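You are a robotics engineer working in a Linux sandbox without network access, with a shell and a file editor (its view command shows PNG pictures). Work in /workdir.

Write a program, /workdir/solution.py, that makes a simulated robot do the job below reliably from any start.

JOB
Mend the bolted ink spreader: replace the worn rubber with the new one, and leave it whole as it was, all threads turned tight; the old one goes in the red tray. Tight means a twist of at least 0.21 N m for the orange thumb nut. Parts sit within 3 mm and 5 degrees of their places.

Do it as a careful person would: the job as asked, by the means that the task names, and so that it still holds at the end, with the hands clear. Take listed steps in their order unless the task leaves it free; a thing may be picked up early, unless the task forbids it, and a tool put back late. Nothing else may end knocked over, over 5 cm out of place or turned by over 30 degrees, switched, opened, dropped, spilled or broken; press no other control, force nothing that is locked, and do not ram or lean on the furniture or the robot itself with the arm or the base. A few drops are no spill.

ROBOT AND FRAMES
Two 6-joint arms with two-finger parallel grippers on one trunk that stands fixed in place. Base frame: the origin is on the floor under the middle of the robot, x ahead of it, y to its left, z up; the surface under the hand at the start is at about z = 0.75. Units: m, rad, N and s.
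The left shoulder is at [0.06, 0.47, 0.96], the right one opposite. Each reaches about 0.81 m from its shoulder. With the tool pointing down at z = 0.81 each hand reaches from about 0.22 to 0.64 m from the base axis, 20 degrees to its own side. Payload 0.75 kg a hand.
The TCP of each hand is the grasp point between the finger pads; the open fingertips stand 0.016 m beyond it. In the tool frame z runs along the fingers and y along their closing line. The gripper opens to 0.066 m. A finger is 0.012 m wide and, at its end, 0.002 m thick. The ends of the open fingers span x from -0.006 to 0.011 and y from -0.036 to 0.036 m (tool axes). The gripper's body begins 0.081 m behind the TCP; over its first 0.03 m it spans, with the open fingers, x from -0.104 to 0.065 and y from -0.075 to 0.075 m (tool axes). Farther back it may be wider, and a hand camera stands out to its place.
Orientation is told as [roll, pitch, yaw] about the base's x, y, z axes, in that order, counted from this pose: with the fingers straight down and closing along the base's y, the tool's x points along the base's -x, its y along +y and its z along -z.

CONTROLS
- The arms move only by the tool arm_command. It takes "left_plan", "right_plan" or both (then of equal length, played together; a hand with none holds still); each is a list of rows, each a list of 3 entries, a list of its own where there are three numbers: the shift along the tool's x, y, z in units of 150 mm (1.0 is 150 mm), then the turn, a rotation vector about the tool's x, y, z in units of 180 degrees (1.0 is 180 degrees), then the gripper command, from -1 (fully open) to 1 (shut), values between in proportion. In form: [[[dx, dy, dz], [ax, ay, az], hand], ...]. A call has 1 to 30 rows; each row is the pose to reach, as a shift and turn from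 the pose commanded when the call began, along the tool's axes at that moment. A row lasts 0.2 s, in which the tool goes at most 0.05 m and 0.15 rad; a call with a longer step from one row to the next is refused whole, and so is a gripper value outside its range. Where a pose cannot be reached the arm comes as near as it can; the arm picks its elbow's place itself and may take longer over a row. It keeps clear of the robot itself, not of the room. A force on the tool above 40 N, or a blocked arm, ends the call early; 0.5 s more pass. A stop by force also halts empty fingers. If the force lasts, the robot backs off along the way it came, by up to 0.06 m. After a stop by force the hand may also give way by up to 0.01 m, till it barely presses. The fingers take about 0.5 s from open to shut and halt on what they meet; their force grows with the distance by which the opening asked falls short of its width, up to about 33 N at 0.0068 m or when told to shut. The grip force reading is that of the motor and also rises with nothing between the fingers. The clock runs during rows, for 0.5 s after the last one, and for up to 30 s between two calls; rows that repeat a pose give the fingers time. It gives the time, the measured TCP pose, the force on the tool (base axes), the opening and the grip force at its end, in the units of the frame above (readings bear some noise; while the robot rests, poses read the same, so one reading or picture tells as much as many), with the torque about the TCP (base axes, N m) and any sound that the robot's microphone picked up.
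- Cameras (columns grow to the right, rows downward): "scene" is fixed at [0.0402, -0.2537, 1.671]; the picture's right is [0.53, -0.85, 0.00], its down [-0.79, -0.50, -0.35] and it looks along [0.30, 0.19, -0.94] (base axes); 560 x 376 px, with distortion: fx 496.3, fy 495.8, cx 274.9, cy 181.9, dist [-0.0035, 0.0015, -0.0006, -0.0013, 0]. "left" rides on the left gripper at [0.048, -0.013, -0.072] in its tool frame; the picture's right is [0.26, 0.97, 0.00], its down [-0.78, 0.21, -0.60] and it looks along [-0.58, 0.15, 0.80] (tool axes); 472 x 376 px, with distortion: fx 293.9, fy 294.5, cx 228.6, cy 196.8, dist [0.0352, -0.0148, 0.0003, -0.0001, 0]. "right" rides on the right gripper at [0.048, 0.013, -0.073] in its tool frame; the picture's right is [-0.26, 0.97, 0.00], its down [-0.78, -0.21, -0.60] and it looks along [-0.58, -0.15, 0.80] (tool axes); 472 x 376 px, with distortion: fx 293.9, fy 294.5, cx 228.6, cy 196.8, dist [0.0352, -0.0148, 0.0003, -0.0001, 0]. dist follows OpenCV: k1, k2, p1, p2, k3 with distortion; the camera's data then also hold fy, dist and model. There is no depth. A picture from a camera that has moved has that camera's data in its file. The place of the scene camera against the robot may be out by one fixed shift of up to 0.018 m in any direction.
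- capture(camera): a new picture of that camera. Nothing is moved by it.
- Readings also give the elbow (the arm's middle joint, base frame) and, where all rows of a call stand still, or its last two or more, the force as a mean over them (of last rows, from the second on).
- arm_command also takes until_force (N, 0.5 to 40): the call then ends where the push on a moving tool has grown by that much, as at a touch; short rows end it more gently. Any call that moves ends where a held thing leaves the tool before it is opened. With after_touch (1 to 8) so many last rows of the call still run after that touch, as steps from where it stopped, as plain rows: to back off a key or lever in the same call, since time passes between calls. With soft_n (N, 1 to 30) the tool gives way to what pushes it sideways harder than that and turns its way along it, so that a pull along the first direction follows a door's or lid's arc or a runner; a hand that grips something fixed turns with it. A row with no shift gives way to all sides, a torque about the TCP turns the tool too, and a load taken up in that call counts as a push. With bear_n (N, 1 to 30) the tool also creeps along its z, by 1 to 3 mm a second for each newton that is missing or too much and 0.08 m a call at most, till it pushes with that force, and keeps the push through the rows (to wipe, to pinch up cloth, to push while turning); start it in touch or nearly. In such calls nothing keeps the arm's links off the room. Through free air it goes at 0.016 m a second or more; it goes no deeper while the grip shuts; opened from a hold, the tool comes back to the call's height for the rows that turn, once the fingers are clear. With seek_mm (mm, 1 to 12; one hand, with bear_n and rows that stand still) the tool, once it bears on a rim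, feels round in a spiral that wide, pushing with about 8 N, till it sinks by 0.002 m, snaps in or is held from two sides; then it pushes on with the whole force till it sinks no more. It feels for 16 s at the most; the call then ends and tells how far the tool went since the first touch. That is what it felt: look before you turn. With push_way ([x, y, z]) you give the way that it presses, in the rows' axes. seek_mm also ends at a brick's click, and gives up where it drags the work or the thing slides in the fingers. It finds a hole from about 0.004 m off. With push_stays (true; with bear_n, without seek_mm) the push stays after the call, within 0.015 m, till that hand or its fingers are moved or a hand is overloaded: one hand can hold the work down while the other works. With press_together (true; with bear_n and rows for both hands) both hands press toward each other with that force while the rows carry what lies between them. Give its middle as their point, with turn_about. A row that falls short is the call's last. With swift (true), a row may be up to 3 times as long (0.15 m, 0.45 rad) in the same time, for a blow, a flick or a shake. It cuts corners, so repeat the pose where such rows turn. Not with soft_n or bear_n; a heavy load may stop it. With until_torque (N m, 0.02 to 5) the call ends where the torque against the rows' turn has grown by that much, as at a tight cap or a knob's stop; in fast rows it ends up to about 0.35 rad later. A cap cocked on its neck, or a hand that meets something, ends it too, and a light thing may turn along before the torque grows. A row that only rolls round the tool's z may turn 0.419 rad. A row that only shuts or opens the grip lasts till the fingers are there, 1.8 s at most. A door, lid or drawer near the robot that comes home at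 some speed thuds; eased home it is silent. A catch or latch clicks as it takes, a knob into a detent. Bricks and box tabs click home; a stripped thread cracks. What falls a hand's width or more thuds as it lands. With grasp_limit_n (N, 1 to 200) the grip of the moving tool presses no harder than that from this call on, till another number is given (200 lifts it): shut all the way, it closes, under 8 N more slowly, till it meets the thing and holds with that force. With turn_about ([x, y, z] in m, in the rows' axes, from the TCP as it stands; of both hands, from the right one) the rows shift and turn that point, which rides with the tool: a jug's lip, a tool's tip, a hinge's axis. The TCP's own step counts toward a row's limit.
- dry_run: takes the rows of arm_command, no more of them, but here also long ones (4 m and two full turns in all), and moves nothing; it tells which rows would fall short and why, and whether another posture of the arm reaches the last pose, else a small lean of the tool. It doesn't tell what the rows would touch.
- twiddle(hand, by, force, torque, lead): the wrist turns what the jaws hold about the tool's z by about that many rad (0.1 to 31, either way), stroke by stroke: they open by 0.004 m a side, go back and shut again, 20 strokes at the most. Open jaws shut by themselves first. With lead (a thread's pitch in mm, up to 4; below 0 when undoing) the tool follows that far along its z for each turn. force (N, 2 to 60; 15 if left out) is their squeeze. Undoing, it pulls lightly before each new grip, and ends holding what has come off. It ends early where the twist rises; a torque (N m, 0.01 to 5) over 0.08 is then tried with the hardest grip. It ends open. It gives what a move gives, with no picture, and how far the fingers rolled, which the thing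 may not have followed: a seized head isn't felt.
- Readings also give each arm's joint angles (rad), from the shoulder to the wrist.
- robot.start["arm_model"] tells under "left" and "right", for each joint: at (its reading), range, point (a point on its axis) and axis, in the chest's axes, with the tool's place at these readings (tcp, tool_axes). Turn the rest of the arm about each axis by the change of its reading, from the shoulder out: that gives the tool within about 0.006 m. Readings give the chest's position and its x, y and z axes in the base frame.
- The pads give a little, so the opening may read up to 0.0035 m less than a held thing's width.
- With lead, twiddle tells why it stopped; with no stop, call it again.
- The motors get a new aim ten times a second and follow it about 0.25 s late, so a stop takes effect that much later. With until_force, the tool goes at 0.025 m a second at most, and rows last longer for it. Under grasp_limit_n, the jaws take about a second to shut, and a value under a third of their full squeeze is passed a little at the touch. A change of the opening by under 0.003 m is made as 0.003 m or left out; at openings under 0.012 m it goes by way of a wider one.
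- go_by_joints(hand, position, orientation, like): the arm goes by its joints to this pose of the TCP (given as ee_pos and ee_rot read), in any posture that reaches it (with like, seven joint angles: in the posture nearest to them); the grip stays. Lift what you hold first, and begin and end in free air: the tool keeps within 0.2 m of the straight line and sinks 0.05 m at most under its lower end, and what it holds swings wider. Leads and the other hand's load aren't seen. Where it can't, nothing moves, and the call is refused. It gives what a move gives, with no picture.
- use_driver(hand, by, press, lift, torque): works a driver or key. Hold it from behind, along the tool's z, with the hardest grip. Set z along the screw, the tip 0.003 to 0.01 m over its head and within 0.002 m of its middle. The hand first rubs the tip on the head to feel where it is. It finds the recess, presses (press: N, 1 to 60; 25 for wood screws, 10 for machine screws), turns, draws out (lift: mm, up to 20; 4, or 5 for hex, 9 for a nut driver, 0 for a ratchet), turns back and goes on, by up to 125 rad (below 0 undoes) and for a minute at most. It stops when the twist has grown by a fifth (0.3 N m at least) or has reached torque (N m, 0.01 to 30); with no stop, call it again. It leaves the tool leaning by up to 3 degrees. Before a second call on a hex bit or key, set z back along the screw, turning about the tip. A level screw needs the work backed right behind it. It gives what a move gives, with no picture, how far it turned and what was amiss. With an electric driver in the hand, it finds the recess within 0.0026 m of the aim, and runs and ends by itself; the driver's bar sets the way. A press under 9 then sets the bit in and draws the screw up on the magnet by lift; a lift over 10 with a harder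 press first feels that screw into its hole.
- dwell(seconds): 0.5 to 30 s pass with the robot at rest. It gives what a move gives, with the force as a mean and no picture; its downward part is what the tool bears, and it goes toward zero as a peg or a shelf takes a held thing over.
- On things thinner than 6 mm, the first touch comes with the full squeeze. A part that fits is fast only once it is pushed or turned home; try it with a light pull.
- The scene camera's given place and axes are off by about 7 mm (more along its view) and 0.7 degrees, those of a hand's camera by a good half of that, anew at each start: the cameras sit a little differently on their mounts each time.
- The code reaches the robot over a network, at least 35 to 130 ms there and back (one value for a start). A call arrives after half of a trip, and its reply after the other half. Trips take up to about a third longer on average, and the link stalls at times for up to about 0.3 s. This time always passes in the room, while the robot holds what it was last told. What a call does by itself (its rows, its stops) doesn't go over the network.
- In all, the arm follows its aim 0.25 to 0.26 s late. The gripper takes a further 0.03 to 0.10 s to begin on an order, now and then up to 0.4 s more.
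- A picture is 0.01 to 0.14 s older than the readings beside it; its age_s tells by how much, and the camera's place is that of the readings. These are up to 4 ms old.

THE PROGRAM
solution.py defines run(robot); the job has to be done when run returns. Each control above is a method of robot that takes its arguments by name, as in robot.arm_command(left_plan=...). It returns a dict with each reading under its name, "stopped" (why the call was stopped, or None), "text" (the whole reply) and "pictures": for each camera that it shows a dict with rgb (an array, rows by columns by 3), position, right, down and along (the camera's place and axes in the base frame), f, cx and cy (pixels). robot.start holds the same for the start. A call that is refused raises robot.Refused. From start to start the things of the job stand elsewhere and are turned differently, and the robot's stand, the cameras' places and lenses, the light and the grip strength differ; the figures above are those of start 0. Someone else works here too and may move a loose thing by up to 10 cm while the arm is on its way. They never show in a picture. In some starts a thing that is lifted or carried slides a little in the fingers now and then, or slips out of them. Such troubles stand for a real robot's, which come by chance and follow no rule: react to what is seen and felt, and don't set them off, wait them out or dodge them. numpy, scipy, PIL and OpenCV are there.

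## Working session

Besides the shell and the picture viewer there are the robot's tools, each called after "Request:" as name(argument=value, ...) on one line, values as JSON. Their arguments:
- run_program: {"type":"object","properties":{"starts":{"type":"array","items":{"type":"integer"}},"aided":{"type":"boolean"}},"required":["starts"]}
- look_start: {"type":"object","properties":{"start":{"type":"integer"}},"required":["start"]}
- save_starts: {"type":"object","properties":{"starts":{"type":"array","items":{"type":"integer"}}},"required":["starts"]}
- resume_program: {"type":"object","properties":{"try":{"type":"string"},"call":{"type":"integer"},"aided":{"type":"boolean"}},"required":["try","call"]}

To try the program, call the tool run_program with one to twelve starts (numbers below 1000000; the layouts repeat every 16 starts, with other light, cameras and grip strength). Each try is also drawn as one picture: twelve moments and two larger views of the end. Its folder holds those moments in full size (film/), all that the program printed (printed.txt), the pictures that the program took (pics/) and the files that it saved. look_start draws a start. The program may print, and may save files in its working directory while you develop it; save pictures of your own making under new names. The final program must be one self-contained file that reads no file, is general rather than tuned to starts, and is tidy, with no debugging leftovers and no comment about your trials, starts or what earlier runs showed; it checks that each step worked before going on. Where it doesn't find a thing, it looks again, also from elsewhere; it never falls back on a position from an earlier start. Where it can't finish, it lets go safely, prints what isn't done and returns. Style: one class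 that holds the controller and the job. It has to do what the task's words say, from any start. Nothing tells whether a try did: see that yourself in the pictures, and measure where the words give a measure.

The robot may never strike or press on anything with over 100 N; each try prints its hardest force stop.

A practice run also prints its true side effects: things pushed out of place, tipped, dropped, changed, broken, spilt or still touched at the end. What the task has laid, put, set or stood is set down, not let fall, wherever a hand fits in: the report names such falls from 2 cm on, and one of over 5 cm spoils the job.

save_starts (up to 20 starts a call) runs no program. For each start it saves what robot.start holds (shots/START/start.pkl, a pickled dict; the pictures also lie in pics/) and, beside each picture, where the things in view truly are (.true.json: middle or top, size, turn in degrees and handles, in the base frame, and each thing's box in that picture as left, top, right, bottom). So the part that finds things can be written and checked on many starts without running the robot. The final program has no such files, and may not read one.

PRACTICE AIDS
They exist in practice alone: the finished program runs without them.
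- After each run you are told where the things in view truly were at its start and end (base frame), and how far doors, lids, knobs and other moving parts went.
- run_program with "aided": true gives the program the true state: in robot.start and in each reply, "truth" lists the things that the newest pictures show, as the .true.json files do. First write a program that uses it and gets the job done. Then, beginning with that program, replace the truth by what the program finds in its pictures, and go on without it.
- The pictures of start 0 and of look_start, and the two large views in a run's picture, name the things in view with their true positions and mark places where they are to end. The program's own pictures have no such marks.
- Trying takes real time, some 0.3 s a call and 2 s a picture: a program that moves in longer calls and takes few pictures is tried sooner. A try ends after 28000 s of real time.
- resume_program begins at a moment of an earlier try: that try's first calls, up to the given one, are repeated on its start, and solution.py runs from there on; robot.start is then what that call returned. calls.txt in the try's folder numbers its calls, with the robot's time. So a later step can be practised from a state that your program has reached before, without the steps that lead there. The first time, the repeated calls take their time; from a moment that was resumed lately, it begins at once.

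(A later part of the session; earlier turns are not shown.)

```bash
cd /workdir/dev && cat c3_hand.py c4_job.py e10.py d0_log.py
```

```text
    # ------------------------------------------------------------ handling

    def grips(self, part):
        """Ways to hold a part, as (cost, the tool's pose in the part's frame)."""
        if part is self.nut:
            return [(0.0, hand_pose(0, 0, part.tips + 0.016, yaw)) for yaw in np.arange(8) * np.pi / 4]
        return [(abs(along) / 0.02 + abs(lean) / 0.15,
                 shift(y=along, z=part.tips + 5 * MM * abs(lean)) @ spin(x=lean)
                 @ hand_pose(0, 0, 0.016, yaw) @ shift(x=-3 * MM))
                for yaw in (np.pi / 2, -np.pi / 2) for along in (0, 0.02, -0.02, 0.035, -0.035)
                for lean in (0, 0.12, -0.12, 0.24, -0.24, 0.36, -0.36)]

    def plan(self, part, goal, limit):
        """The handiest arm, grip and end place to take a part to a goal in one go; None if there is none."""
        choices = []
        for price, grip in self.grips(part):
            start = part.frame @ grip
            price += sum(3 * np.exp(-length(gap(other, start) / ([0.015] * 3 + [0.5] * 3)) ** 2)
                         for other in part.failed)
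            for place in goal.places:
                end = goal.base.frame @ place @ grip
                overlap = max(leaflet_overlap(start), leaflet_overlap(end))
                turning = 0.1 * length(gap(start, end)[3:])
                choices += [(price + 100 * overlap + turning + 0.3 * (arm is not self.working)
                             + 0.05 * length(gap(self.tool(arm), start)[3:]), arm, grip, place)
                            for arm in self.arms.values() if overlap < 0.035]
        for price, arm, grip, place in sorted(choices, key=lambda choice: choice[0]):
            poses = [frame @ grip for frame in (part.frame, goal.base.frame @ place)]
            if price <= limit + 3 * len(part.failed) and all(
                    within_reach(arm, shift(z=rise) @ target) for target in poses for rise in (0, 0.1 - target[2, 3])):
                return arm, grip, place
        return None

    def holds(self, arm, part):
        return abs(self.width(arm) + 1.5 * MM - part.width) < 3.5 * MM

    def pick(self, arm, part, grip):
        """Look at a part from close above, grip it, lift it and measure how it lies in the hand."""
        expected, part.sure = part.frame, False
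        self.travel(arm, shift(z=0.045) @ expected @ grip @ shift(x=0.01))
        if not self.sight(part, self.look(arm), NEAR, expected[:2, 3]):
            raise Trouble(f"the {part.name} is not where it was")
        if length((part.frame - expected)[:3, 3]) > 0.02 or length(gap(expected, part.frame)[3:]) > 0.4:
            raise Trouble(f"the {part.name} has moved")
        target, part.sure = part.frame @ grip, False
        self.open_to(arm, part.opening)
        self.move(arm, target @ shift(z=-0.014), 0.015)
        self.settle(arm, target @ shift(z=-0.014), 2 * MM, 2 * MM)
        self.move(arm, target, 7 * MM)
        self.settle(arm, target, 0.8 * MM, 0.8 * MM, tries=3)
        if not self.sight(part, self.look(arm), CLOSE):
            raise Trouble(f"the {part.name} is not between the fingers")
        part.sure = False
        part.failed.append(target)
        if gap(part.frame @ grip, self.tool(arm))[2] < -4 * MM:
            raise Trouble(f"the fingers do not get down beside the {part.name}")
        self.shut(arm, 15 if part is self.nut else 200)
        if not self.holds(arm, part):
            raise Trouble(f"the {part.name} was not gripped")
        self.take_up(arm, part)
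        part.failed.pop()

    def take_up(self, arm, part):
        """Note how a part that has just been gripped lies in the hand, and lift it."""
        hold = inverse(self.tool(arm)) @ part.frame
        hold[1, 3] = 0.0
        arm.held, arm.hold = part, hold
        self.rise(arm)
        self.check_hold(arm)

    def check_hold(self, arm):
        view = self.look(arm)
        if not (self.holds(arm, arm.held) and view.held):
            raise Trouble(f"the {arm.held.name} is not well in the hand")
        return view

    def face_goal(self, arm, goal, place):
        """Bring the part beside its goal, and measure both in one picture."""
        used, base = [], goal.base
        for attempt in range(5):
            over = self.raised(arm, base.frame @ place @ inverse(arm.hold))
            if base.shape is None:
                self.travel(arm, over)
                return self.check_hold(arm)
            choices = [(10 * length((x, y, z)), shift(x, y, z) @ over) for z in (0, 0.03, 0.06)
                       for x in np.arange(-4, 5) * 0.015 for y in np.arange(-3, 4) * 0.02]
            target = self.best_view(arm, carry(base.frame, base.shape.marks), choices, used)
            if target is None:
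                break
            used.append(target)
            self.travel(arm, target)
            expected, view = base.frame, self.check_hold(arm)
            if (self.sight(base, view, CLOSE if base is self.spreader and not attempt else NEAR,
                           expected[:2, 3] if attempt else None)
                    and length((base.frame - expected)[:3, 3]) < 0.02):
                return view
        raise Trouble(f"the {base.name} is not seen")

    def lay(self, arm, frame):
        """Set the held part down at a frame and let go."""
        part, target = arm.held, frame @ inverse(arm.hold)
        self.travel(arm, target)
        self.move(arm, shift(z=0.012) @ target, 0.015)
        self.settle(arm, shift(z=0.012) @ target, 2 * MM, 2 * MM, tries=2)
        self.move(arm, shift(z=-2 * MM) @ target, 5 * MM)
        self.let_go(arm, part, frame)

    def let_go(self, arm, part, frame):
        self.open_to(arm, part.opening)
        part.frame = frame
        self.rise(arm)

    def thread_on(self, arm, frame, stages):
        """Lower the held part over the posts, checking at each stage (a height) that it has gone down."""
        target = frame @ inverse(arm.hold)
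        above = shift(z=STUD_TOP + 4 * MM - frame[2, 3]) @ target
        self.move(arm, shift(z=6 * MM) @ above, 0.015)
        self.move(arm, above, 0.015)
        self.settle(arm, above, 0.5 * MM, tries=8)
        for height in stages:
            stage = shift(z=height - frame[2, 3]) @ target
            self.move(arm, stage, 3 * MM)
            if self.tool(arm)[2, 3] - stage[2, 3] > 3 * MM:
                raise Trouble(f"the {arm.held.name} does not go over the posts")

    def put(self, arm, goal, place):
        part = arm.held
        self.face_goal(arm, goal, place)
        frame = goal.base.frame @ place
        if goal.base is self.spreader:
            self.thread_on(arm, frame, (STUD_TOP - 6 * MM, PIN_TOP - 6 * MM))
            self.move(arm, shift(z=-1.5 * MM) @ frame @ inverse(arm.hold), 4 * MM)
            self.let_go(arm, part, frame)
        else:
            self.lay(arm, frame)
        self.sight(part, self.look(arm), NEAR)

    def lies_at(self, part, goal):
        if not part.sure:
            return False
        return any(np.all(np.abs(gap(goal.base.frame @ place, part.frame)) < goal.leeway) for place in goal.places)

    def recover(self, arm):
        """After a mishap: open the hand if it has lost its load, and lift it clear."""
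        part = arm.held
        if part:
            part.frame = levelled(self.tool(arm) @ arm.hold, 0.01)
        if not (part and self.holds(arm, part)):
            self.open_to(arm, 0.066 if part else min(0.066, max(0.04, self.width(arm) + 0.012)))
        self.rise(arm)

    def bring(self, part, goal):
        """Take a part to its goal, by way of the relay place if no arm reaches both ends."""
        arm, leg, place, trouble = self.working, goal, goal.places[0], None
        for _ in range(10):
            try:
                if not arm.held:
                    for thing in (part, goal.base):
                        if not thing.sure:
                            self.seek(thing)
                    if self.lies_at(part, goal):
                        return
                    leg, found = goal, self.plan(part, goal, goal.limit)
                    if not found:
                        leg, found = self.relay, self.plan(part, self.relay, np.inf)
                    if not found:
                        raise Trouble(f"the {part.name} is out of reach")
                    arm, grip, place = found
                    self.pick(arm, part, grip)
                self.put(arm, leg, place)
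                if self.lies_at(part, goal):
                    return
            except Trouble as error:
                trouble = error
                self.note(error)
                arm = self.working
                self.recover(arm)
        raise Trouble(f"the {part.name} did not get to its place ({trouble})")

    def note(self, error):
        print("trying again:", error)

    # ------------------------------------------------------------ the nut

    def nut_pose(self, arm, underside):
        """The tool round the nut on the stud, with the wrist rolled as it is."""
        place = carry(self.spreader.frame, (0, 0, underside + self.nut.tips + 0.016))
        return hand_pose(*place, heading(self.tool(arm)) + np.pi)

    def grip_nut(self, arm, underside, wrist, force):
        """Wind the open hand back round the nut and grip it."""
        self.open_to(arm, 0.038)
        self.roll(arm, wrist - self.wrist(arm))
        self.settle(arm, self.nut_pose(arm, underside), 0.8 * MM, 1.5 * MM, tries=4)
        self.shut(arm, force)
        if not self.holds(arm, self.nut):
            raise Trouble("the thumb nut is not between the fingers")

    def reach_nut(self, arm, underside):
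        self.travel(arm, shift(z=0.025) @ self.nut_pose(arm, underside))
        if not self.sight(self.spreader, self.look(arm), CLOSE):
            raise Trouble("the spreader is not where it was")
        self.move(arm, self.nut_pose(arm, underside), 0.01)

    def unscrew(self, arm):
        """Turn the nut off the stud; ends holding it."""
        self.reach_nut(arm, 0.044)
        turns = 0.0
        for stroke in range(14):
            self.grip_nut(arm, 0.044 + min(turns, 7) * PITCH, SWING, 15 if stroke else 200)
            self.roll(arm, -2 * SWING)
            turns += SWING / np.pi
            if turns > 6.9:
                break
        self.nut.frame = self.tool(arm) @ inverse(hand_pose(0, 0, self.nut.tips + 0.016, np.pi / 2))
        self.take_up(arm, self.nut)

    # ------------------------------------------------------------ the whole

    def goal(self, base, places, leeway, limit=np.inf):
        """Places on a base where a part may end, the leeway (mm and mrad) and the dearest grip allowed."""
        return SimpleNamespace(base=base, places=places, leeway=np.array(leeway) * MM, limit=limit)

    def set_out(self, main):
        side = 1 if main.side == "left" else -1
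        bench = SimpleNamespace(name="bench", shape=None, frame=np.eye(4), sure=True)
        both = lambda frame: [frame, frame @ spin(z=np.pi)]
        self.nut_rest = self.goal(bench, [shift(-0.1, 0.075 * side) @ spin(z=yaw) for yaw in np.arange(8) * np.pi / 4], (20, 20, 6, 200, 200, 500))
        self.bar_rest = self.goal(bench, both(shift(-0.1, -0.025 * side)), (15, 15, 6, 100, 150, 200))
        self.relay = self.goal(self.bar, both(shift(z=0.01)), (0,) * 6)
        self.in_tray = self.goal(self.tray, both(shift(z=0.004) @ spin(z=np.pi / 2)), (33, 22, 6, 70, 120, 500))
        self.rubber_seat = self.goal(self.spreader, [shift(-0.011, 0, 0.025)], (2.5, 2.5, 2.2, 30, 60, 35), 2.5)
        self.bar_seat = self.goal(self.spreader, both(shift(z=0.034)), (2.5, 2.5, 2.2, 30, 80, 35))
def experiment(x):
    main = x.main = x.find_bearings(); x.set_out(main); x.mark('bearings')
    x.unscrew(main); x.mark('off')
    x.bring(x.nut, x.nut_rest); x.mark('nut')
    x.spreader.shape = spreader_shape(2); x.bar.frame, x.bar.sure = x.spreader.frame @ shift(z=.034), True
    x.bring(x.bar, x.bar_rest); x.mark('bar')
    x.spreader.shape = spreader_shape(1); x.worn.frame, x.worn.sure = x.spreader.frame @ shift(-.011, 0, .025), True
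    x.bring(x.worn, x.in_tray); x.mark('worn')
    x.spreader.shape = spreader_shape(0)
    x.bring(x.new, x.rubber_seat); x.mark('new')
    x.spreader.shape = spreader_shape(1)
    x.bring(x.bar, x.bar_seat); x.mark('baron')
    x.spreader.shape = spreader_shape(2)


import pickle, base64, zlib, traceback, time
np.set_printoptions(precision=2, suppress=True, linewidth=170)
_fit_near = fit_near
FITS = []
def fit_near(view, shape, frame, doubt):
    f = _fit_near(view, shape, frame, doubt)
    if len(FITS) < 4000: FITS.append((getattr(view, 'n', 0), shape, frame, doubt, f and (f.frame, f.match, f.count / f.total, f.tint)))
    return f
class Dev(SpreaderRepair):
    def __init__(self, robot, state=None):
        self.log = []; self.out = open('dev.txt', 'w'); self.n = 0
        super().__init__(robot)
        if state is not None:
            self.__dict__.update(pickle.loads(zlib.decompress(base64.b64decode(state))))
            self.robot = robot; self.readings.update(robot.start)
    def say(self, *a):
        print('[%d %.0fs]' % (self.n, self.readings['clock']), *a, file=self.out, flush=True)
    def note(self, e):
        self.say('TROUBLE', e); print(self.n, e)
    def call(self, control, **k):
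        r = super().call(control, **k); self.n += 1
        rr = {a: b for a, b in r.items() if a != 'pictures'}
        if control == 'capture':
            rr['picture'] = {**r['pictures'][k['camera']]}; rr['picture']['rgb'] = np.array(rr['picture']['rgb'], np.uint8)
        self.log.append((self.n, control, k, rr))
        extra = ' / '.join(l for l in r['text'].split('\n') if l and not l.startswith(('left_', 'right_', 'chest', 'clock')))
        if r.get('stopped') or control not in ('arm_command', 'capture') or any(x in k for x in ('bear_n', 'until_torque')) or 'sound' in extra.lower() or 'heard' in extra.lower():
            self.say(control, {a: b for a, b in k.items() if 'plan' not in a}, 'STOP:', r.get('stopped'), '|', extra)
        return r
    def view_of(self, arm, picture):
        v = super().view_of(arm, picture); v.n = self.n
        if self.log:
            self.log[-1][3]['state'] = dict(camera=v.camera, joints=v.joints, mount=arm.mount, offsets=arm.offsets, width=self.width(arm), covered=np.packbits(v.covered), side=arm.side, base=arm.base)
        return v
    def look(self, arm):
        v = super().look(arm)
        if arm.held:
            self.log[-1][3]['state']['covered2'] = np.packbits(v.covered)
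            f = v.held
            self.say('  held', arm.held.name, f and '%.2f %.2f' % (f.match, f.count / f.total), arm.hold[:3, 3] * 1000, 'up', arm.hold[:3, 2] * 57.3, self.versus(arm.held.name, self.tool(arm) @ arm.hold))
        return v
    NAMES = {'spreader': ('spreader handle', (31, 0, 33.3)), 'red tray': ('red tray', (0, 0, 14)), 'thumb nut': ('orange thumb nut', (0, 0, 8)), 'clamp bar': ('clamp bar', (0, 0, 5)), 'worn rubber': ('worn rubber', (0, 0, 4.5)), 'new rubber': ('new rubber', (0, 0, 4.5))}
    def versus(self, name, frame):
        T = {t['name']: t for t in self.readings.get('truth') or [] if 'centre' in t}
        if 'spreader jig' in T: self.S0 = np.array(T['spreader jig']['centre']) - (.02, 0, .012)
        n, c = self.NAMES[name]
        if n not in T or not hasattr(self, 'S0'): return ''
        return 'err %s tilt %s' % ((carry(frame, np.array(c) * MM) - (np.array(T[n]['centre']) - self.S0)) * 1000, T[n]['tilt'])
    def sight(self, thing, view, doubt, around=None):
        f = super().sight(thing, view, doubt, around)
        self.say('  sight', thing.name, *(['%.2f %.2f %.2f' % (f.match, f.count / f.total, f.tint), f.frame[:3, 3] * 1000, np.degrees(turn_vector(f.frame[:3, :3])), self.versus(thing.name, f.frame)] if f else ['NONE']))
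        return f
    def show(self, arm, tag, target=None):
        T = self.tool(arm)
        e = base_gap(target, T) * 1000 if target is not None else T[:3, 3] * 1000
        self.say(tag, arm.side[0], e, 'q6 %.2f' % self.wrist(arm), 'F', self.reading(arm, 'contact_force'), 'M', self.reading(arm, 'torque'), 'w %.1f' % (self.width(arm) * 1000), self.reading(arm, 'grip_force'))
    def move(self, arm, target, stride=.03):
        super().move(arm, target, stride); self.show(arm, 'move %s' % (target[:3, 3] * 1000).round(), target)
    def settle(self, arm, target, *a, **k):
        n = self.n; super().settle(arm, target, *a, **k); self.show(arm, 'settle x%d' % (self.n - n), target)
    def shut(self, arm, force=200):
        super().shut(arm, force); self.show(arm, 'shut')
    def plan(self, part, goal, limit):
        r = super().plan(part, goal, limit)
        self.say('PLAN', part.name, '->', goal.base.name, r and (r[0].side, r[1][:3, 3] * 1000, r[1][:3, 2], r[1][:3, 0], round(heading(r[2]), 2)))
        return r
    def take_bearings(self, arm):
        super().take_bearings(arm); self.say('BEARINGS', arm.side, 'offsets', arm.offsets * 1000, 'fingers %.2f' % arm.fingers.match, 'S', inverse(arm.base)[:3, 3] * 1000, '%.1f' % np.degrees(heading(arm.base)))
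    def mark(self, name):
        d = {a: b for a, b in self.__dict__.items() if a not in ('log', 'out', 'robot')}
        d['readings'] = {a: b for a, b in self.readings.items() if a not in ('pictures', 'truth', 'text')}
        views = {s: a.view for s, a in self.arms.items()}
        for a in self.arms.values(): a.view = SimpleNamespace(**{k: getattr(a.view, k) for k in ('focal', 'middle', 'dist', 'size', 'covered')})
        open('state_%s_%d.txt' % (name, self.n), 'wb').write(base64.b64encode(zlib.compress(pickle.dumps(d))))
        for s, a in self.arms.items(): a.view = views[s]
        self.say('MARK', name)
    def save(self):
        pickle.dump(self.log, open('log.pkl', 'wb')); pickle.dump(FITS, open('fits.pkl', 'wb'))
def run(robot):
    x = Dev(robot, STATE); t = time.time()
    try: experiment(x)
    except Exception: x.say(traceback.format_exc()); print(traceback.format_exc()[-400:])
    finally: x.save(); print('calls', x.n, 'clock', x.readings['clock'], 'real %.0f' % (time.time() - t))
```

```bash
cd /workdir && cat runs/011_start6/dev.txt | cut -c1-220 | sed -n '60,175p'; cat dev/play.py dev/e11.py dev/dv.py
```

```text
[88 184s] move [-100.  -21.   84.] l [-1.36  0.35  1.34  2.09 -3.87 -7.37] q6 -2.77 F [ 0.1 -0.5 -1.8] M [ 0.04 -0.01 -0.03] w 23.7 33.1
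[89 184s]   held clamp bar 0.95 0.59 [ 3.86 -0.09 16.41] up [ -0.08   0.28 -57.3 ] err [-0.34  0.44  0.17] tilt 0
[90 185s] move [-100.  -21.   84.] l [ 1.05 -1.74  4.03 -4.95 -4.54  3.28] q6 -2.77 F [-1.3  3.5 -0.9] M [-0.09 -0.05 -0.01] w 23.7 33.1
[91 188s] move [-100.  -21.   28.] l [ 3.34 -1.22 -0.13 -2.84 -1.39  3.31] q6 -2.77 F [ 1.5 -1.7 -0.8] M [0.08 0.03 0.02] w 23.7 33.2
[92 189s] settle x1 l [-0.73 -1.03 -1.59 -0.24  0.65  1.03] q6 -2.77 F [ 0.9 -3.3 -1.6] M [ 0.12  0.06 -0.01] w 23.7 32.8
[93 191s] move [-100.  -21.   14.] l [ 0.53  0.3   2.62 -3.23 -0.81  0.92] q6 -2.77 F [-0.6  0.5 -0.4] M [-0.03 -0.06  0.01] w 23.7 33.3
[95 194s] move [-100.  -21.   86.] l [-1.49  2.85 -5.25 11.11  6.33 -2.72] q6 -2.76 F [-0.8  2.4 -2.4] M [-0.07 -0.06 -0.03] w 39.6 0.0
[96 194s]   sight clamp bar 0.97 0.65 1.00 [-99.23 -24.58   0.05] [-0.08 -0.44  0.07] err [ 0.73 -0.57  0.05] tilt 0
[96 194s] MARK bar
[98 205s] move [-45. 402. 239.] l [-1.03 -0.31 -2.46 -6.04  4.11  4.39] q6 0.36 F [-0.2  0.5 -1. ] M [ 0.04 -0.03  0.04] w 39.6 0.0
[99 209s] move [-104. -251.  175.] r [ -0.98  -3.89  -3.2  -16.82   0.09   1.25] q6 0.40 F [-0.7 -1.5 -1.7] M [ 0.09 -0.02 -0.01] w 66.0 0.0
[100 209s]   sight red tray 0.99 0.97 1.00 [ -25.23 -224.57   -4.36] [-0.45 -0.18  9.14] err [-0.28  0.53 -4.36] tilt 0
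[100 209s] PLAN worn rubber -> red tray ('right', array([ 0. ,  3. , 17.5]), array([ 0.,  0., -1.]), array([-0., -1.,  0.]), -1.57)
[101 212s] move [-11.  -7.  87.] r [ 1.69  1.79  0.21 -5.66  0.02  0.37] q6 -0.53 F [-3.1 -5.   0.6] M [ 0.06  0.   -0.05] w 66.0 0.0
[102 212s]   sight worn rubber 0.84 0.71 1.00 [-11.21   1.02  25.16] [-0.07  0.07  0.09] err [0.8  0.03 0.66] tilt 0
[104 218s] move [-11.   4.  57.] r [ 0.38  0.1   2.33  2.98 -0.99 -1.06] q6 -0.52 F [-4.6 -8.1  0.4] M [ 0.08 -0.06  0.02] w 62.1 0.1
[107 223s] settle x3 r [ 0.06 -0.47 -0.69 -0.87 -4.04 -0.9 ] q6 -0.52 F [ 2.8  4.9 -0.1] M [-0.1   0.01  0.  ] w 62.1 0.1
[108 224s] move [-11.   4.  43.] r [-0.16  1.47  2.63  0.77  2.88  0.85] q6 -0.52 F [-2.6 -6.2  0.2] M [ 0.1  -0.1   0.01] w 62.1 0.0
[111 228s] settle x3 r [-0.82 -0.96 -0.99 -3.76 -0.67  4.75] q6 -0.52 F [-2.  -1.9  1.6] M [ 0.15 -0.16  0.05] w 62.1 0.0
[112 228s]   sight worn rubber 0.72 0.58 1.00 [-11.12   1.1   25.1 ] [-0.03  0.06  0.1 ] err [0.89 1.1  0.6 ] tilt 0
[113 231s] shut r [-11.14   1.83  42.1 ] q6 -0.52 F [-3.4 -5.9  0.3] M [ 0.11 -0.07  0.01] w 43.7 33.2
[114 233s] move [-11.   2.  87.] r [ -2.36  -0.51  -9.18 -10.76   8.39   0.31] q6 -0.52 F [-0.1 -0.5 -2.4] M [ 0.11 -0.09 -0.01] w 43.7 33.1
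[115 235s] move [-11.   2.  87.] r [ 2.4  -1.14  1.82 -2.01 -0.89 -1.67] q6 -0.52 F [-1.6 -2.6 -1.9] M [ 0.09 -0.04 -0.04] w 43.7 32.3
[116 235s]   held worn rubber 0.81 0.60 [ 1.56 -0.02 16.76] up [  0.29  -0.3  -57.3 ] err [ 0.29 -0.03 -0.37] tilt 0
[117 238s] move [ -84. -224.   85.] r [ 0.23  4.63  4.56 24.23 -7.81  5.01] q6 0.75 F [ 0.5  1.6 -1.8] M [ 0.12 -0.1   0.01] w 43.7 32.6
[118 238s]   held worn rubber 0.88 0.65 [ 1.59 -0.06 16.85] up [  0.44  -0.08 -57.3 ] err [-0.97  2.38  0.3 ] tilt 1
[118 238s]   sight red tray 0.92 0.27 1.00 [ -22.66 -224.     -3.33] [-0.49 -0.01  9.13] err [ 2.33  1.12 -3.33] tilt 0
[119 241s] move [ -21. -223.   85.] r [-0.95 -4.53 -0.18 -1.78  6.25 -9.  ] q6 0.63 F [-0.9 -1.6 -1.7] M [ 0.11 -0.08 -0.03] w 43.7 33.0
[120 243s] move [ -21. -223.   30.] r [ 1.33  2.25  0.1   2.03 -0.91 -1.63] q6 0.63 F [-2.2 -0.8  0.1] M [ 0.08 -0.08  0.04] w 43.7 32.7
[121 244s] settle x1 r [ 0.66  1.29 -0.96  0.82 -2.07  2.48] q6 0.63 F [ 0.9  0.  -2.1] M [ 0.09 -0.03  0.  ] w 43.7 33.2
[122 246s] move [ -21. -223.   16.] r [ 0.65  0.4   4.85  4.13 -3.67  5.95] q6 0.63 F [-1.  -0.6 10. ] M [0.02 0.53 0.1 ] w 43.7 33.3
[124 251s] move [ -20. -223.   86.] r [-2.91 -2.49 -5.16 -8.23  8.94 -3.49] q6 0.63 F [-0.6 -0.2 -1.3] M [ 0.05 -0.07  0.01] w 61.6 0.1
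[125 251s]   sight worn rubber 0.92 0.72 1.00 [ -22.27 -222.99    4.33] [ -0.    -0.04 -80.85] err [-0.27  2.01  0.83] tilt 0
[125 251s] MARK worn
[126 256s] move [ -56. -479.  239.] r [-0.99  2.02 -0.09 21.06 -3.31 -3.41] q6 -0.39 F [0.2 0.6 0. ] M [0.01 0.13 0.  ] w 61.6 0.1
[127 258s] move [-75. 322. 145.] l [-1.39 -0.58  1.23  8.87  4.79 -5.94] q6 0.02 F [ 0.6  0.3 -0.5] M [-0.03 -0.01  0.  ] w 39.6 0.2
[128 258s]   sight new rubber 0.93 0.50 1.00 [-10.06 288.75  16.75] [ -0.27  -0.66 -33.9 ] err [1.9  0.79 0.25] tilt 0
[128 258s] PLAN new rubber -> spreader ('left', array([ 0. ,  3. , 17.5]), array([ 0.,  0., -1.]), array([-0., -1.,  0.]), 0.0)
[129 262s] move [-14. 283.  84.] l [-0.56  1.88 -2.    1.63  4.88  2.77] q6 -1.49 F [ 0.8 -0.1 -1.4] M [0.01 0.05 0.03] w 39.6 0.1
[130 262s]   sight new rubber 0.98 0.65 1.00 [-10.53 287.84  16.86] [  0.39   0.01 -33.76] err [ 1.47 -0.19  0.36] tilt 0
[132 266s] move [ -9. 290.  48.] l [ 0.87  1.54  1.9  -4.69 -4.13 -1.77] q6 -1.47 F [-0.3  1.4 -0.6] M [ 0.    0.   -0.01] w 61.6 0.2
[132 266s] settle x0 l [ 0.87  1.54  1.9  -4.69 -4.13 -1.77] q6 -1.47 F [-0.3  1.4 -0.6] M [ 0.    0.   -0.01] w 61.6 0.2
[133 267s] move [ -9. 290.  34.] l [ 0.24 -1.84 -0.24  7.18 -0.86  0.37] q6 -1.50 F [-2.7  0.5  0.1] M [-0.03 -0.1   0.01] w 61.6 0.0
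[136 272s] settle x3 l [-0.71  0.28 -1.11  0.16  1.1   0.94] q6 -1.48 F [-0.1 -1.  -0.1] M [-0.01  0.07  0.04] w 61.6 0.0
[137 272s]   sight new rubber 0.97 0.67 1.00 [-10.63 287.85  17.1 ] [  0.31  -0.12 -33.74] err [ 1.36 -0.17  0.6 ] tilt 0
[138 273s] shut l [ -9.45 290.45  33.18] q6 -1.48 F [ 1.8 -1.4  2.2] M [0.1  0.15 0.03] w 43.7 33.2
[139 276s] move [ -9. 290.  86.] l [-3.75  1.05 -0.1   2.12  6.46  0.04] q6 -1.48 F [-1.3  1.3 -1.7] M [-0.06 -0.08  0.01] w 43.7 32.7
[140 276s]   held new rubber 0.97 0.61 [ 2.82 -0.01 16.31] up [  0.13   0.3  -57.3 ] err [ 2.17  0.26 -0.43] tilt 0
[141 280s] move [-41.  23.  84.] l [ 1.19  2.19 -4.86 16.62 -5.45  0.52] q6 -2.62 F [ 0.1  0.8 -0.3] M [0.02 0.01 0.02] w 43.7 32.9
[142 280s]   held new rubber 0.97 0.61 [ 2.81 -0.02 16.27] up [  0.04   0.4  -57.3 ] err [-0.43 -0.61 -0.21] tilt 1
[142 280s]   sight spreader 0.74 0.16 1.00 [-3.38  1.34  0.67] [1.35 1.23 0.07] err [ 2.33  1.6  -3.71] tilt 5
[143 282s] move [-13.   3.  81.] l [ 0.43  0.04 -0.14 -1.37  2.75 -4.01] q6 -2.58 F [-0.5  0.9 -0.6] M [-0.03 -0.06  0.02] w 43.7 33.1
[144 284s] move [-13.   3.  75.] l [ 0.41 -1.44  1.17 -2.86 -1.76  2.8 ] q6 -2.59 F [-1.6  2.1 -0.7] M [-0.06 -0.02  0.04] w 43.7 32.8
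[145 285s] settle x1 l [-0.11 -0.4   0.17 -0.1   0.2   2.99] q6 -2.59 F [ 1.2 -1.4 -0.3] M [ 0.02  0.03 -0.01] w 43.7 33.1
[146 287s] move [-13.   3.  65.] l [-0.45  0.39 -0.67  2.16  1.69 -6.16] q6 -2.58 F [ 0.4  0.3 -0.4] M [0.11 0.04 0.01] w 43.7 33.6
[147 289s] move [-13.   3.  56.] l [-0.08  0.23  2.18 -1.09 -1.37  1.08] q6 -2.59 F [-1.3  1.3 -0.3] M [-0.12 -0.06  0.  ] w 43.7 33.5
[148 291s] move [-13.   3.  41.] l [ 1.83 -1.25  7.56 -9.56 -1.03 -1.62] q6 -2.58 F [-1.4  2.5 10.2] M [ 0.11  0.15 -0.02] w 43.7 33.3
[150 294s] move [-11.   2.  87.] l [ -2.     4.1  -12.4   21.42  10.7   -0.87] q6 -2.58 F [-0.4 -0.3 -1.2] M [-0.06 -0.06 -0.02] w 61.6 0.1
[151 296s] move [-11.   2.  87.] l [ 0.17 -0.86  2.05 -5.21 -2.34  0.18] q6 -2.58 F [-1.3  2.1 -1.1] M [-0.04 -0.08 -0.02] w 61.6 0.0
[152 296s]   sight new rubber 0.88 0.60 1.00 [-12.45  -0.29  31.83] [ 0.23  4.19 -0.02] err [-0.12 -0.31  0.32] tilt 5
[152 296s] PLAN new rubber -> spreader ('left', array([ 0. ,  3. , 17.5]), array([ 0.,  0., -1.]), array([-0., -1.,  0.]), 0.0)
[153 297s] move [-11.  -7.  94.] l [ 0.99 -0.42  3.87 -5.91 -4.04  3.74] q6 -2.56 F [-3.   2.9 -1.4] M [-0.12 -0.02  0.01] w 61.6 0.1
[154 297s]   sight new rubber 0.87 0.65 1.00 [-12.61  -0.16  31.68] [ 0.13  4.52 -0.01] err [-0.25 -0.17  0.17] tilt 5
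[156 300s] move [-10.   3.  63.] l [ 1.15 -0.38  1.97 -2.01 -0.44  1.52] q6 -2.53 F [0.1 0.1 0.8] M [0.08 0.09 0.  ] w 61.6 0.1
[156 300s] settle x0 l [ 1.15 -0.38  1.97 -2.01 -0.44  1.52] q6 -2.53 F [0.1 0.1 0.8] M [0.08 0.09 0.  ] w 61.6 0.1
[157 302s] move [-11.   3.  49.] l [ 0.27  0.62 -1.1  -2.47 -0.74 -1.98] q6 -2.53 F [-1.5  2.9 -1. ] M [-0.12 -0.04 -0.02] w 61.6 0.1
[160 307s] settle x3 l [-0.33 -0.92  0.38 -2.84 -0.37 -0.79] q6 -2.53 F [-2.2  3.2 -0.4] M [-0.1  -0.03  0.01] w 61.6 0.0
[161 307s]   sight new rubber 0.84 0.58 1.00 [-12.5   -0.28  32.04] [ 0.16  4.43 -0.04] err [-0.15 -0.29  0.53] tilt 5
[162 308s] shut l [-11.22   1.94  49.27] q6 -2.53 F [0.2 0.1 0.2] M [-0.04  0.02 -0.02] w 43.7 32.9
[163 310s] move [-11.   2.  89.] l [-2.48  2.12 -8.61 19.18  6.22 -2.16] q6 -2.54 F [ 3.  -3.2 -2. ] M [0.07 0.1  0.03] w 43.7 32.2
[164 312s] move [-11.   2.  89.] l [ 1.5  -0.44 -0.19 -3.16  4.29  7.84] q6 -2.54 F [ 3.3 -2.9 -1.7] M [0.04 0.09 0.02] w 43.7 33.1
[165 312s]   held new rubber 0.97 0.62 [ 2.07 -0.   17.65] up [  0.2    0.22 -57.3 ] err [ 0.2  -0.63 -0.1 ] tilt 5
[166 314s] move [47.  2. 88.] l [-0.56 -0.27  5.23 -8.88 -0.96 -1.72] q6 -2.49 F [-1.3  0.9 -0.4] M [0.01 0.03 0.  ] w 43.7 33.3
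[167 314s]   held new rubber 0.98 0.62 [ 2.07 -0.02 17.66] up [  0.2   0.3 -57.3] err [ 0.72 -0.76 -0.13] tilt 2
[167 314s]   sight spreader NONE
[168 317s] move [-73. -38. 148.] l [-1.14 -0.05 -6.58 10.73 -6.4  -6.38] q6 -2.73 F [ 1.1 -2.8 -1.9] M [0.04 0.05 0.02] w 43.7 32.9
[169 317s]   held new rubber 0.98 0.62 [ 2.12  0.02 17.6 ] up [  0.26   0.11 -57.3 ] err [-0.83 -0.34  0.1 ] tilt 2
[169 317s]   sight spreader 0.94 0.37 1.00 [ -4.73 -44.16   0.21] [ 3.58 -0.98 -0.27] err [  0.69 -46.4   -3.03] tilt 5
[170 320s] move [ -61. -105.   90.] l [ 2.06 -2.41  6.78 -4.13 -1.84  3.47] q6 -2.77 F [-0.5  1.4 -0.3] M [-0.03 -0.03 -0.03] w 43.7 32.8
[171 320s]   held new rubber 0.96 0.61 [ 2.17 -0.05 17.58] up [  0.21   0.48 -57.3 ] err [-1.11 -0.46  0.05] tilt 3
[171 320s]   sight spreader NONE
[172 324s] move [-61.  15.  90.] l [-0.01  1.3  -1.9  -1.76  1.28  2.3 ] q6 -2.69 F [ 1.8 -2.2 -1.8] M [-0.01  0.03 -0.04] w 43.7 33.2
[173 324s]   held new rubber 0.97 0.61 [ 2.06  0.   17.76] up [  0.29   0.16 -57.3 ] err [-0.29 -0.55  0.19] tilt 3
[173 324s]   sight spreader NONE
[174 328s] move [ 44. -45.  91.] l [ 2.09 -0.74  7.06 -8.63 -1.58  0.62] q6 -2.56 F [-5.6  7.6 -0.4] M [-0.1  -0.11 -0.02] w 43.7 33.1
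[175 328s]   held new rubber 0.96 0.61 [ 2.04  0.02 17.82] up [  0.29   0.25 -57.3 ] err [-0.15 -0.78  0.27] tilt 3
[175 328s]   sight spreader NONE
[175 328s] TROUBLE the spreader is not seen
[176 332s] move [-76. -85. 151.] l [-2.2   0.36 -9.83 17.46  1.06 -5.6 ] q6 -2.78 F [ 0.4 -2.  -1.3] M [-0.02 -0.05  0.01] w 43.7 32.8
[177 332s]   held new rubber 0.99 0.62 [ 2.1   0.03 17.75] up [  0.32  -0.01 -57.3 ] err [-1.46 -0.41 -0.53] tilt 4
[177 332s]   sight spreader 0.56 0.24 1.00 [ -4.75 -42.38  -2.44] [ 4.19 -0.83  0.88] err [  0.78 -44.36  -5.77] tilt 5
[178 334s] move [-16. -43.  82.] l [ 1.89  1.39  0.23 -6.62  3.73  3.53] q6 -2.68 F [ 2.3 -5.  -1.7] M [ 0.1   0.09 -0.01] w 43.7 32.9
[179 336s] move [-16. -43.  76.] l [-1.02 -1.27  4.69 -6.07 -2.02 -3.28] q6 -2.68 F [-2.4  4.  -0.5] M [-0.11 -0.02 -0.01] w 43.7 33.0
[187 347s] settle x8 l [ 0.07 -0.3   2.22 -0.73  0.44  2.05] q6 -2.69 F [-2.6  3.1 -2.2] M [-0.08 -0.05 -0.06] w 43.7 32.7
[188 349s] move [-16. -43.  66.] l [ 1.48 -1.88  7.28 -7.54 -7.75  6.81] q6 -2.69 F [-1.5  1.1  2.2] M [0.22 0.04 0.09] w 43.7 32.9
[188 349s] TROUBLE the new rubber does not go over the posts
[189 351s] move [-15. -45.  93.] l [ -1.97   2.63 -12.87  14.76  10.22  -7.19] q6 -2.68 F [ 3.4 -6.5 -1.4] M [ 0.1  -0.01  0.  ] w 43.7 32.8
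[190 353s] move [-15. -45.  93.] l [ 0.36  0.69 -0.67  3.33  2.76 -2.83] q6 -2.69 F [ 3.  -5.6 -1.8] M [ 0.03 -0.02 -0.02] w 43.7 33.1
[191 355s] move [-76. -43. 151.] l [-1.51 -0.11  2.21 -6.92 -7.   -4.86] q6 -2.78 F [ 0.8 -1.6 -0.3] M [0.04 0.   0.03] w 43.7 33.0
[192 355s]   held new rubber 0.97 0.62 [ 2.    0.03 17.66] up [  1.84  -0.01 -57.27] err [-0.57  0.07  0.24] tilt 5
[192 355s]   sight spreader 0.84 0.41 1.00 [ -3.22 -45.06  -1.15] [ 4.04 -0.94  0.52] err [  1.24 -46.14  -4.42] tilt 5
[193 358s] move [-15. -46.  82.] l [ 1.54  0.73  5.38 -0.94 -1.88  9.42] q6 -2.68 F [-2.7  4.1 -1.2] M [-0.11 -0.06  0.  ] w 43.7 32.9
[194 359s] move [-15. -46.  76.] l [-0.28 -1.2   0.86 -8.   -0.18 -5.17] q6 -2.66 F [-0.8  1.6 -0.9] M [-0.01 -0.05  0.02] w 43.7 33.2
[202 370s] settle x8 l [-0.69  0.69 -0.47  3.64  3.49  1.21] q6 -2.67 F [ 0.4 -1.4 -0.3] M [ 0.12 -0.01  0.02] w 43.7 32.9
[203 372s] move [-15. -46.  66.] l [ 0.35 -1.4   4.41 -5.41 -1.82 -2.73] q6 -2.67 F [-1.   2.4  0.4] M [ 0.13 -0.01  0.03] w 43.7 33.0
[203 372s] TROUBLE the new rubber does not go over the posts
[204 374s] move [-15. -47.  93.] l [ -0.89   1.36 -12.94  14.06   7.72  -0.17] q6 -2.67 F [ 2.9 -4.2 -1.5] M [-0.02 -0.04  0.01] w 43.7 32.8
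[205 376s] move [-15. -47.  93.] l [-0.84  1.77 -0.03  1.21  0.83 -1.46] q6 -2.67 F [ 0.2 -0.1 -1.8] M [-0.12 -0.04  0.  ] w 43.7 32.4
[206 378s] move [-75. -86. 151.] l [ 1.19 -0.64  5.81 -7.91 -8.19 -3.25] q6 -2.79 F [-0.8  0.4 -1. ] M [-0.1  -0.01 -0.03] w 43.7 32.1
[207 378s]   held new rubber 0.98 0.62 [ 1.49  0.02 17.56] up [  6.38   0.14 -56.94] err [-1.4   0.18 -0.29] tilt 8
[207 378s]   sight spreader NONE
[208 380s] move [ 45. -45.  91.] l [ 2.29  2.11  5.5  -6.52 -1.94 11.26] q6 -2.55 F [-3.7  6.6 -1. ] M [-0.1  -0.08  0.  ] w 43.7 32.7
[209 380s]   held new rubber 0.96 0.61 [ 1.46 -0.   17.62] up [  6.32   0.37 -56.95] err [-0.35 -0.18  0.26] tilt 4
[209 380s]   sight spreader NONE
[210 384s] move [-60.  15.  91.] l [-1.87 -1.43 -8.59  5.3   4.03 -7.44] q6 -2.65 F [ 0.8 -3.1 -1.5] M [-0.04  0.01  0.  ] w 43.7 33.3
[211 384s]   held new rubber 0.97 0.62 [ 1.54 -0.01 17.56] up [  6.28   0.36 -56.95] err [0.38 0.33 0.27] tilt 4
from dv import *
class R: pass
def track(run,start,side,rot0=True):
    r=R(); r.start=pickle.load(open(f'../shots/{start}/start.pkl','rb')); x=SpreaderRepair(r); a=x.arms[side]; a.base=np.eye(4)
    C=x.read_pose(a)
    if rot0: C=pose(DOWNWARD[:3,:3],C[:3,3])
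    qc=solve_joints(a,C,x.joints(a)); out=[]
    for n,c,k,rr in load(run):
        x.readings.update(rr)
        if c=='arm_command' and side+'_plan' in k:
            C0=C; tr=[]
            for row in k[side+'_plan']:
                C=nudged(C0,np.r_[np.array(row[0])*.15,np.array(row[1])*np.pi]); q=solve_joints(a,C,qc)
                if q is not None: qc=q
                tr.append(qc)
            out.append(SimpleNamespace(n=n,cmd=np.array(tr),q=x.joints(a),w=x.width(a),gf=float(x.reading(a,'grip_force')),F=x.reading(a,'contact_force'),C=C,T=x.read_pose(a),stopped=rr['stopped']))
    return a,out
if __name__=='__main__':
    a,o=track('011_start2',2,'left')
    last=None
    for c in o[:12]+o[50:]:
        print(c.n,len(c.cmd),'e',((c.cmd[-1]-c.q)*1000).round(1),'dq',None if last is None else ((c.q-last)*1000).round(0),'q',c.q[1:3],'%.0f'%c.gf); last=c.q
def experiment(x):
    arm = x.arms['right']; arm.base = np.eye(4)
    left = x.arms['left']; left.base = np.eye(4)
    x.move(left, hand_pose(.3, .44, 1.0, 0))
    def ramp(step, rows, tag):
        q0 = x.joints(arm); T = x.tool(arm)
        want = solve_joints(arm, nudged(T, step), q0) - q0
        x.command(arm, [step * (i + 1) / rows for i in range(rows)])
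        x.say('RAMP', tag, rows, 'want', (want * 1000).round(0), 'lag', ((want - (x.joints(arm) - q0)) * 1000).round(1))
    for px, py in ((.30, -.12), (.33, .03)):
        x.move(arm, hand_pose(px, py, .90, np.pi / 2))
        for name, step in (('z', np.array([0, 0, .04, 0, 0, 0])), ('r', np.array([.016, .010, 0, 0.03, 0.0, 0.04])), ('t', np.array([.01, -.016, 0, 0.0, 0.04, 0]))):
            ramp(-step, 8, name + '-')
            for rows in (16, 6, 2):
                ramp(step, rows, name + '+'); ramp(-step, rows, name + '-')
            ramp(step, 8, name + '+')
import pickle,glob,os,sys
exec(open('/workdir/dev/core.py').read())
np.set_printoptions(precision=2, suppress=True, linewidth=170)
def load(run):
    return pickle.load(open(glob.glob(f'/workdir/runs/{run}*/log.pkl')[0],'rb'))
def views(run):
    out={}
    for n,c,k,r in load(run):
        if c=='capture':
            v=make_view(r['picture']); v.rgb=r['picture']['rgb']; v.n=n; v.truth=r.get('truth'); v.given=v.camera.copy()
            if 'state' in r:
                s=r['state']; v.__dict__.update(s); v.covered=np.unpackbits(s['covered'])[:376*472].reshape(376,472).copy()
            out[n]=v
    return out
def img(v,s=2,gamma=.75,mask=False):
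    im=(255*(np.clip(cv2.resize((v.rgb if hasattr(v,'rgb') else v.smooth)[...,::-1].astype(np.float32),None,fx=s,fy=s,interpolation=cv2.INTER_CUBIC),0,255)/255.)**gamma).astype(np.uint8)
    if mask:
        c,_=cv2.findContours(cv2.resize(v.covered,im.shape[1::-1],interpolation=0),cv2.RETR_LIST,cv2.CHAIN_APPROX_NONE); cv2.drawContours(im,c,-1,(255,255,0),1)
    if hasattr(v,'n'): cv2.putText(im,str(v.n),(5,22),0,.7,(0,255,255),2)
    return im
def dots(view,shape,place,s=2,gamma=.75,im=None,col=(0,255,0)):
    if im is None: im=img(view,s,gamma)
    e,px,n=outline(view,shape,place); ok=in_open_view(view,px)
    for u,o in zip(px,ok): cv2.circle(im,tuple(int(k) for k in np.clip(((u+.5)*s-.5)*16,-1e6,1e6)),13,col if o else (255,0,255),-1,cv2.LINE_AA,4)
    return im
def sheet(ims,cols=3,name='a'):
    ims=list(ims); ims+= [np.zeros_like(ims[0])]*(-len(ims)%cols)
    cv2.imwrite(f'/workdir/v/{name}.png',np.vstack([np.hstack(ims[i:i+cols]) for i in range(0,len(ims),cols)]))
```

View /workdir/start0/pics/000_scene.png

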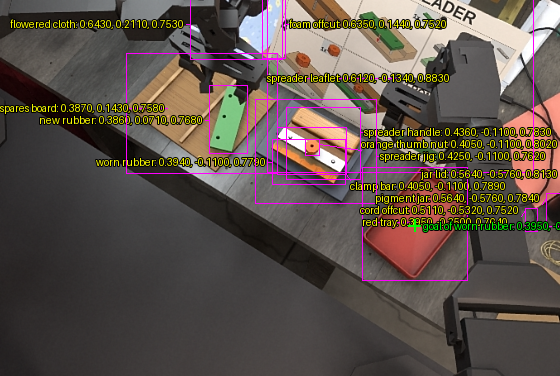

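```bash
cd /workdir && ls runs; grep RAMP runs/012_start2/dev.txt 2>/dev/null | cut -c1-150 | head -50; ls runs/012*; cat dev/t19.py
```

```text
002_start0
003_start10
003_start3
003_start4
003_start7
004_start14
004_start7
005_start14
005_start7
006_start7
007_start0
008_start0
009_start0
010_start0
011_start2
011_start6
012_start11
012_start13
012_start2
012_start6
[3 10s] RAMP z- 8 want [  0. -49. -69.   0. 118.  -0.] lag [  0.2 -12.7 -10.6   0.1   2.2  -0.1]
[4 13s] RAMP z+ 16 want [  -0.   49.   69.   -0. -118.    0.] lag [-0.4 23.  16.7 -0.9 -6.9  0.1]
[5 17s] RAMP z- 16 want [  0. -48. -70.   0. 118.  -0.] lag [ -0.3 -25.3 -13.6   0.3   6.8  -0.3]
[6 19s] RAMP z+ 6 want [  -0.   49.   69.   -0. -118.    0.] lag [ 0.  27.1 11.4 -0.4 -6.4  0.2]
[7 21s] RAMP z- 6 want [  0. -48. -70.   0. 118.  -0.] lag [  0.3 -25.4 -17.6  -0.4  10.   -0.4]
[8 22s] RAMP z+ 2 want [  -0.   49.   69.   -0. -118.    0.] lag [ -0.4  29.4  15.4   0.5 -11.9   0.3]
[9 23s] RAMP z- 2 want [  0. -48. -70.   0. 118.  -0.] lag [  0.1 -30.  -13.3   0.3  11.7  -0.1]
[10 25s] RAMP z+ 8 want [  -0.   49.   69.   -0. -118.    0.] lag [ -0.7  30.3  14.8  -0.3 -13.4  -1.2]
[11 27s] RAMP r- 8 want [  -9.   68. -107.   26.   57.  -59.] lag [ -5.3  -1.5 -18.7   2.2  11.3  -4.9]
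[12 31s] RAMP r+ 16 want [  8. -68. 106. -26. -56.  58.] lag [  5.6 -31.8  28.   -0.4 -20.3   1.8]
[13 34s] RAMP r- 16 want [  -9.   68. -108.   26.   57.  -59.] lag [ -7.7  29.1 -22.4   5.2  13.7 -10.9]
[14 36s] RAMP r+ 6 want [  8. -68. 106. -26. -55.  58.] lag [  7.5 -26.9  16.4  -7.4  -7.7  10.3]
[15 38s] RAMP r- 6 want [  -9.   68. -108.   26.   57.  -59.] lag [ -5.9  32.2 -22.1   6.2  10.9  -7.8]
[16 39s] RAMP r+ 2 want [  8. -68. 106. -26. -55.  58.] lag [  8.  -29.2  20.   -9.8  -7.5  18.5]
[17 40s] RAMP r- 2 want [  -9.   68. -108.   26.   58.  -58.] lag [ -5.6  29.4 -24.5   5.2  14.  -13.6]
[18 42s] RAMP r+ 8 want [  8. -68. 106. -26. -56.  58.] lag [  4.4 -25.5  13.4   0.4  -5.1   9. ]
[19 44s] RAMP t- 8 want [ 34. -21.  34.  25. -46.  23.] lag [ 2.7 -2.4  8.8  0.9 -9.6 -1.3]
[20 48s] RAMP t+ 16 want [-34.  22. -33. -25.  45. -23.] lag [ -6.7  23.8 -16.8  -5.6  10.3  -1.3]
[21 52s] RAMP t- 16 want [ 34. -21.  33.  24. -46.  24.] lag [  5.5 -21.9  18.7   4.3 -13.3   2.1]
[22 54s] RAMP t+ 6 want [-34.  22. -33. -25.  45. -23.] lag [ -6.6  22.8 -20.7  -1.9  14.   -0.1]
[23 55s] RAMP t- 6 want [ 34. -21.  33.  24. -46.  24.] lag [  8.3 -21.3  17.7   3.5 -10.6   2.6]
[24 56s] RAMP t+ 2 want [-34.  22. -34. -25.  45. -23.] lag [ -7.1  21.1 -14.2  -5.5   7.3  -6.5]
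[25 57s] RAMP t- 2 want [ 34. -21.  33.  24. -46.  24.] lag [  6.9 -21.6  17.6   1.7 -10.1   6.4]
[26 59s] RAMP t+ 8 want [-34.  22. -33. -25.  45. -23.] lag [ -2.2  22.9 -23.8  -6.1  13.5   1.5]
[28 64s] RAMP z- 8 want [   0.   29. -189.   -0.  160.   -0.] lag [ 0.1  3.3  0.1  0.6  1.3 -0.6]
[29 68s] RAMP z+ 16 want [  -0.  -28.  188.    0. -160.    0.] lag [ -0.2 -26.9   6.2   0.2  -2.9   0.5]
[30 71s] RAMP z- 16 want [   0.   30. -192.   -0.  162.   -0.] lag [  0.3  31.6 -15.5   0.3   6.5   0. ]
[31 73s] RAMP z+ 6 want [  -0.  -28.  187.    0. -159.    0.] lag [ -0.1 -32.4  16.8   0.6  -5.7   0.1]
[32 75s] RAMP z- 6 want [   0.   32. -195.   -0.  163.   -1.] lag [  0.3  37.2 -28.9  -0.6  12.9  -0.1]
[33 76s] RAMP z+ 2 want [  -0.  -27.  185.    0. -158.    0.] lag [ -0.3 -30.2  11.9  -0.2  -8.2   0.5]
[34 77s] RAMP z- 2 want [   0.   31. -194.   -0.  163.   -0.] lag [ -0.   32.6 -17.3   0.5  13.2  -0.6]
[35 79s] RAMP z+ 8 want [  -0.  -27.  185.    0. -158.    0.] lag [ -0.2 -29.6  12.8  -0.1  -9.8   1.6]
runs/012_start11:
calls.txt
dev.txt
film
film.png
fits.pkl
log.pkl
pics
printed.txt
solution.py

runs/012_start13:
calls.txt
dev.txt
film
film.png
fits.pkl
log.pkl
pics
printed.txt
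solution.py

runs/012_start2:
calls.txt
dev.txt
film
film.png
fits.pkl
log.pkl
pics
printed.txt
solution.py

runs/012_start6:
calls.txt
dev.txt
film
film.png
fits.pkl
log.pkl
pics
printed.txt
solution.py
from play import *
W,H=470,230
rows=[]
for run,st,side in (('011_start2',2,'left'),('011_start6',6,'left'),('011_start6',6,'right'),('011_start2',2,'right')):
    a,o=track(run,st,side,rot0=False); ims=[]
    for j in (0,1,2,4):
        im=np.full((H,W,3),255,np.uint8); cv2.putText(im,f'{run} {side} j{j+1}',(5,14),0,.45,(0,0,0))
        for g in range(-50,51,10): cv2.line(im,(0,H//2-g*2),(W,H//2-g*2),(220,220,220) if g else (120,120,120))
        for p,c in zip(o,o[1:]):
            d=c.q[j]-p.q[j]
            if len(c.cmd)<4 or abs(d)<.008 or np.allclose(c.cmd[-1],c.cmd[-2]) or (c.cmd[-2][j]-c.cmd[-1][j])*d<=0: continue
            e=(c.cmd[-2][j]-c.q[j])*1000; r=length(c.T[:2,3]-a.points[1][:2])
            cv2.circle(im,(int((r-.2)*1000),int(H//2-2*e)),3 if abs(d)<.08 else 5,(0,0,255) if d>0 else (255,0,0),-1 if c.gf>5 else 1)
        ims.append(im)
    rows.append(np.hstack(ims))
cv2.imwrite('../v/a.png',np.vstack(rows))
```

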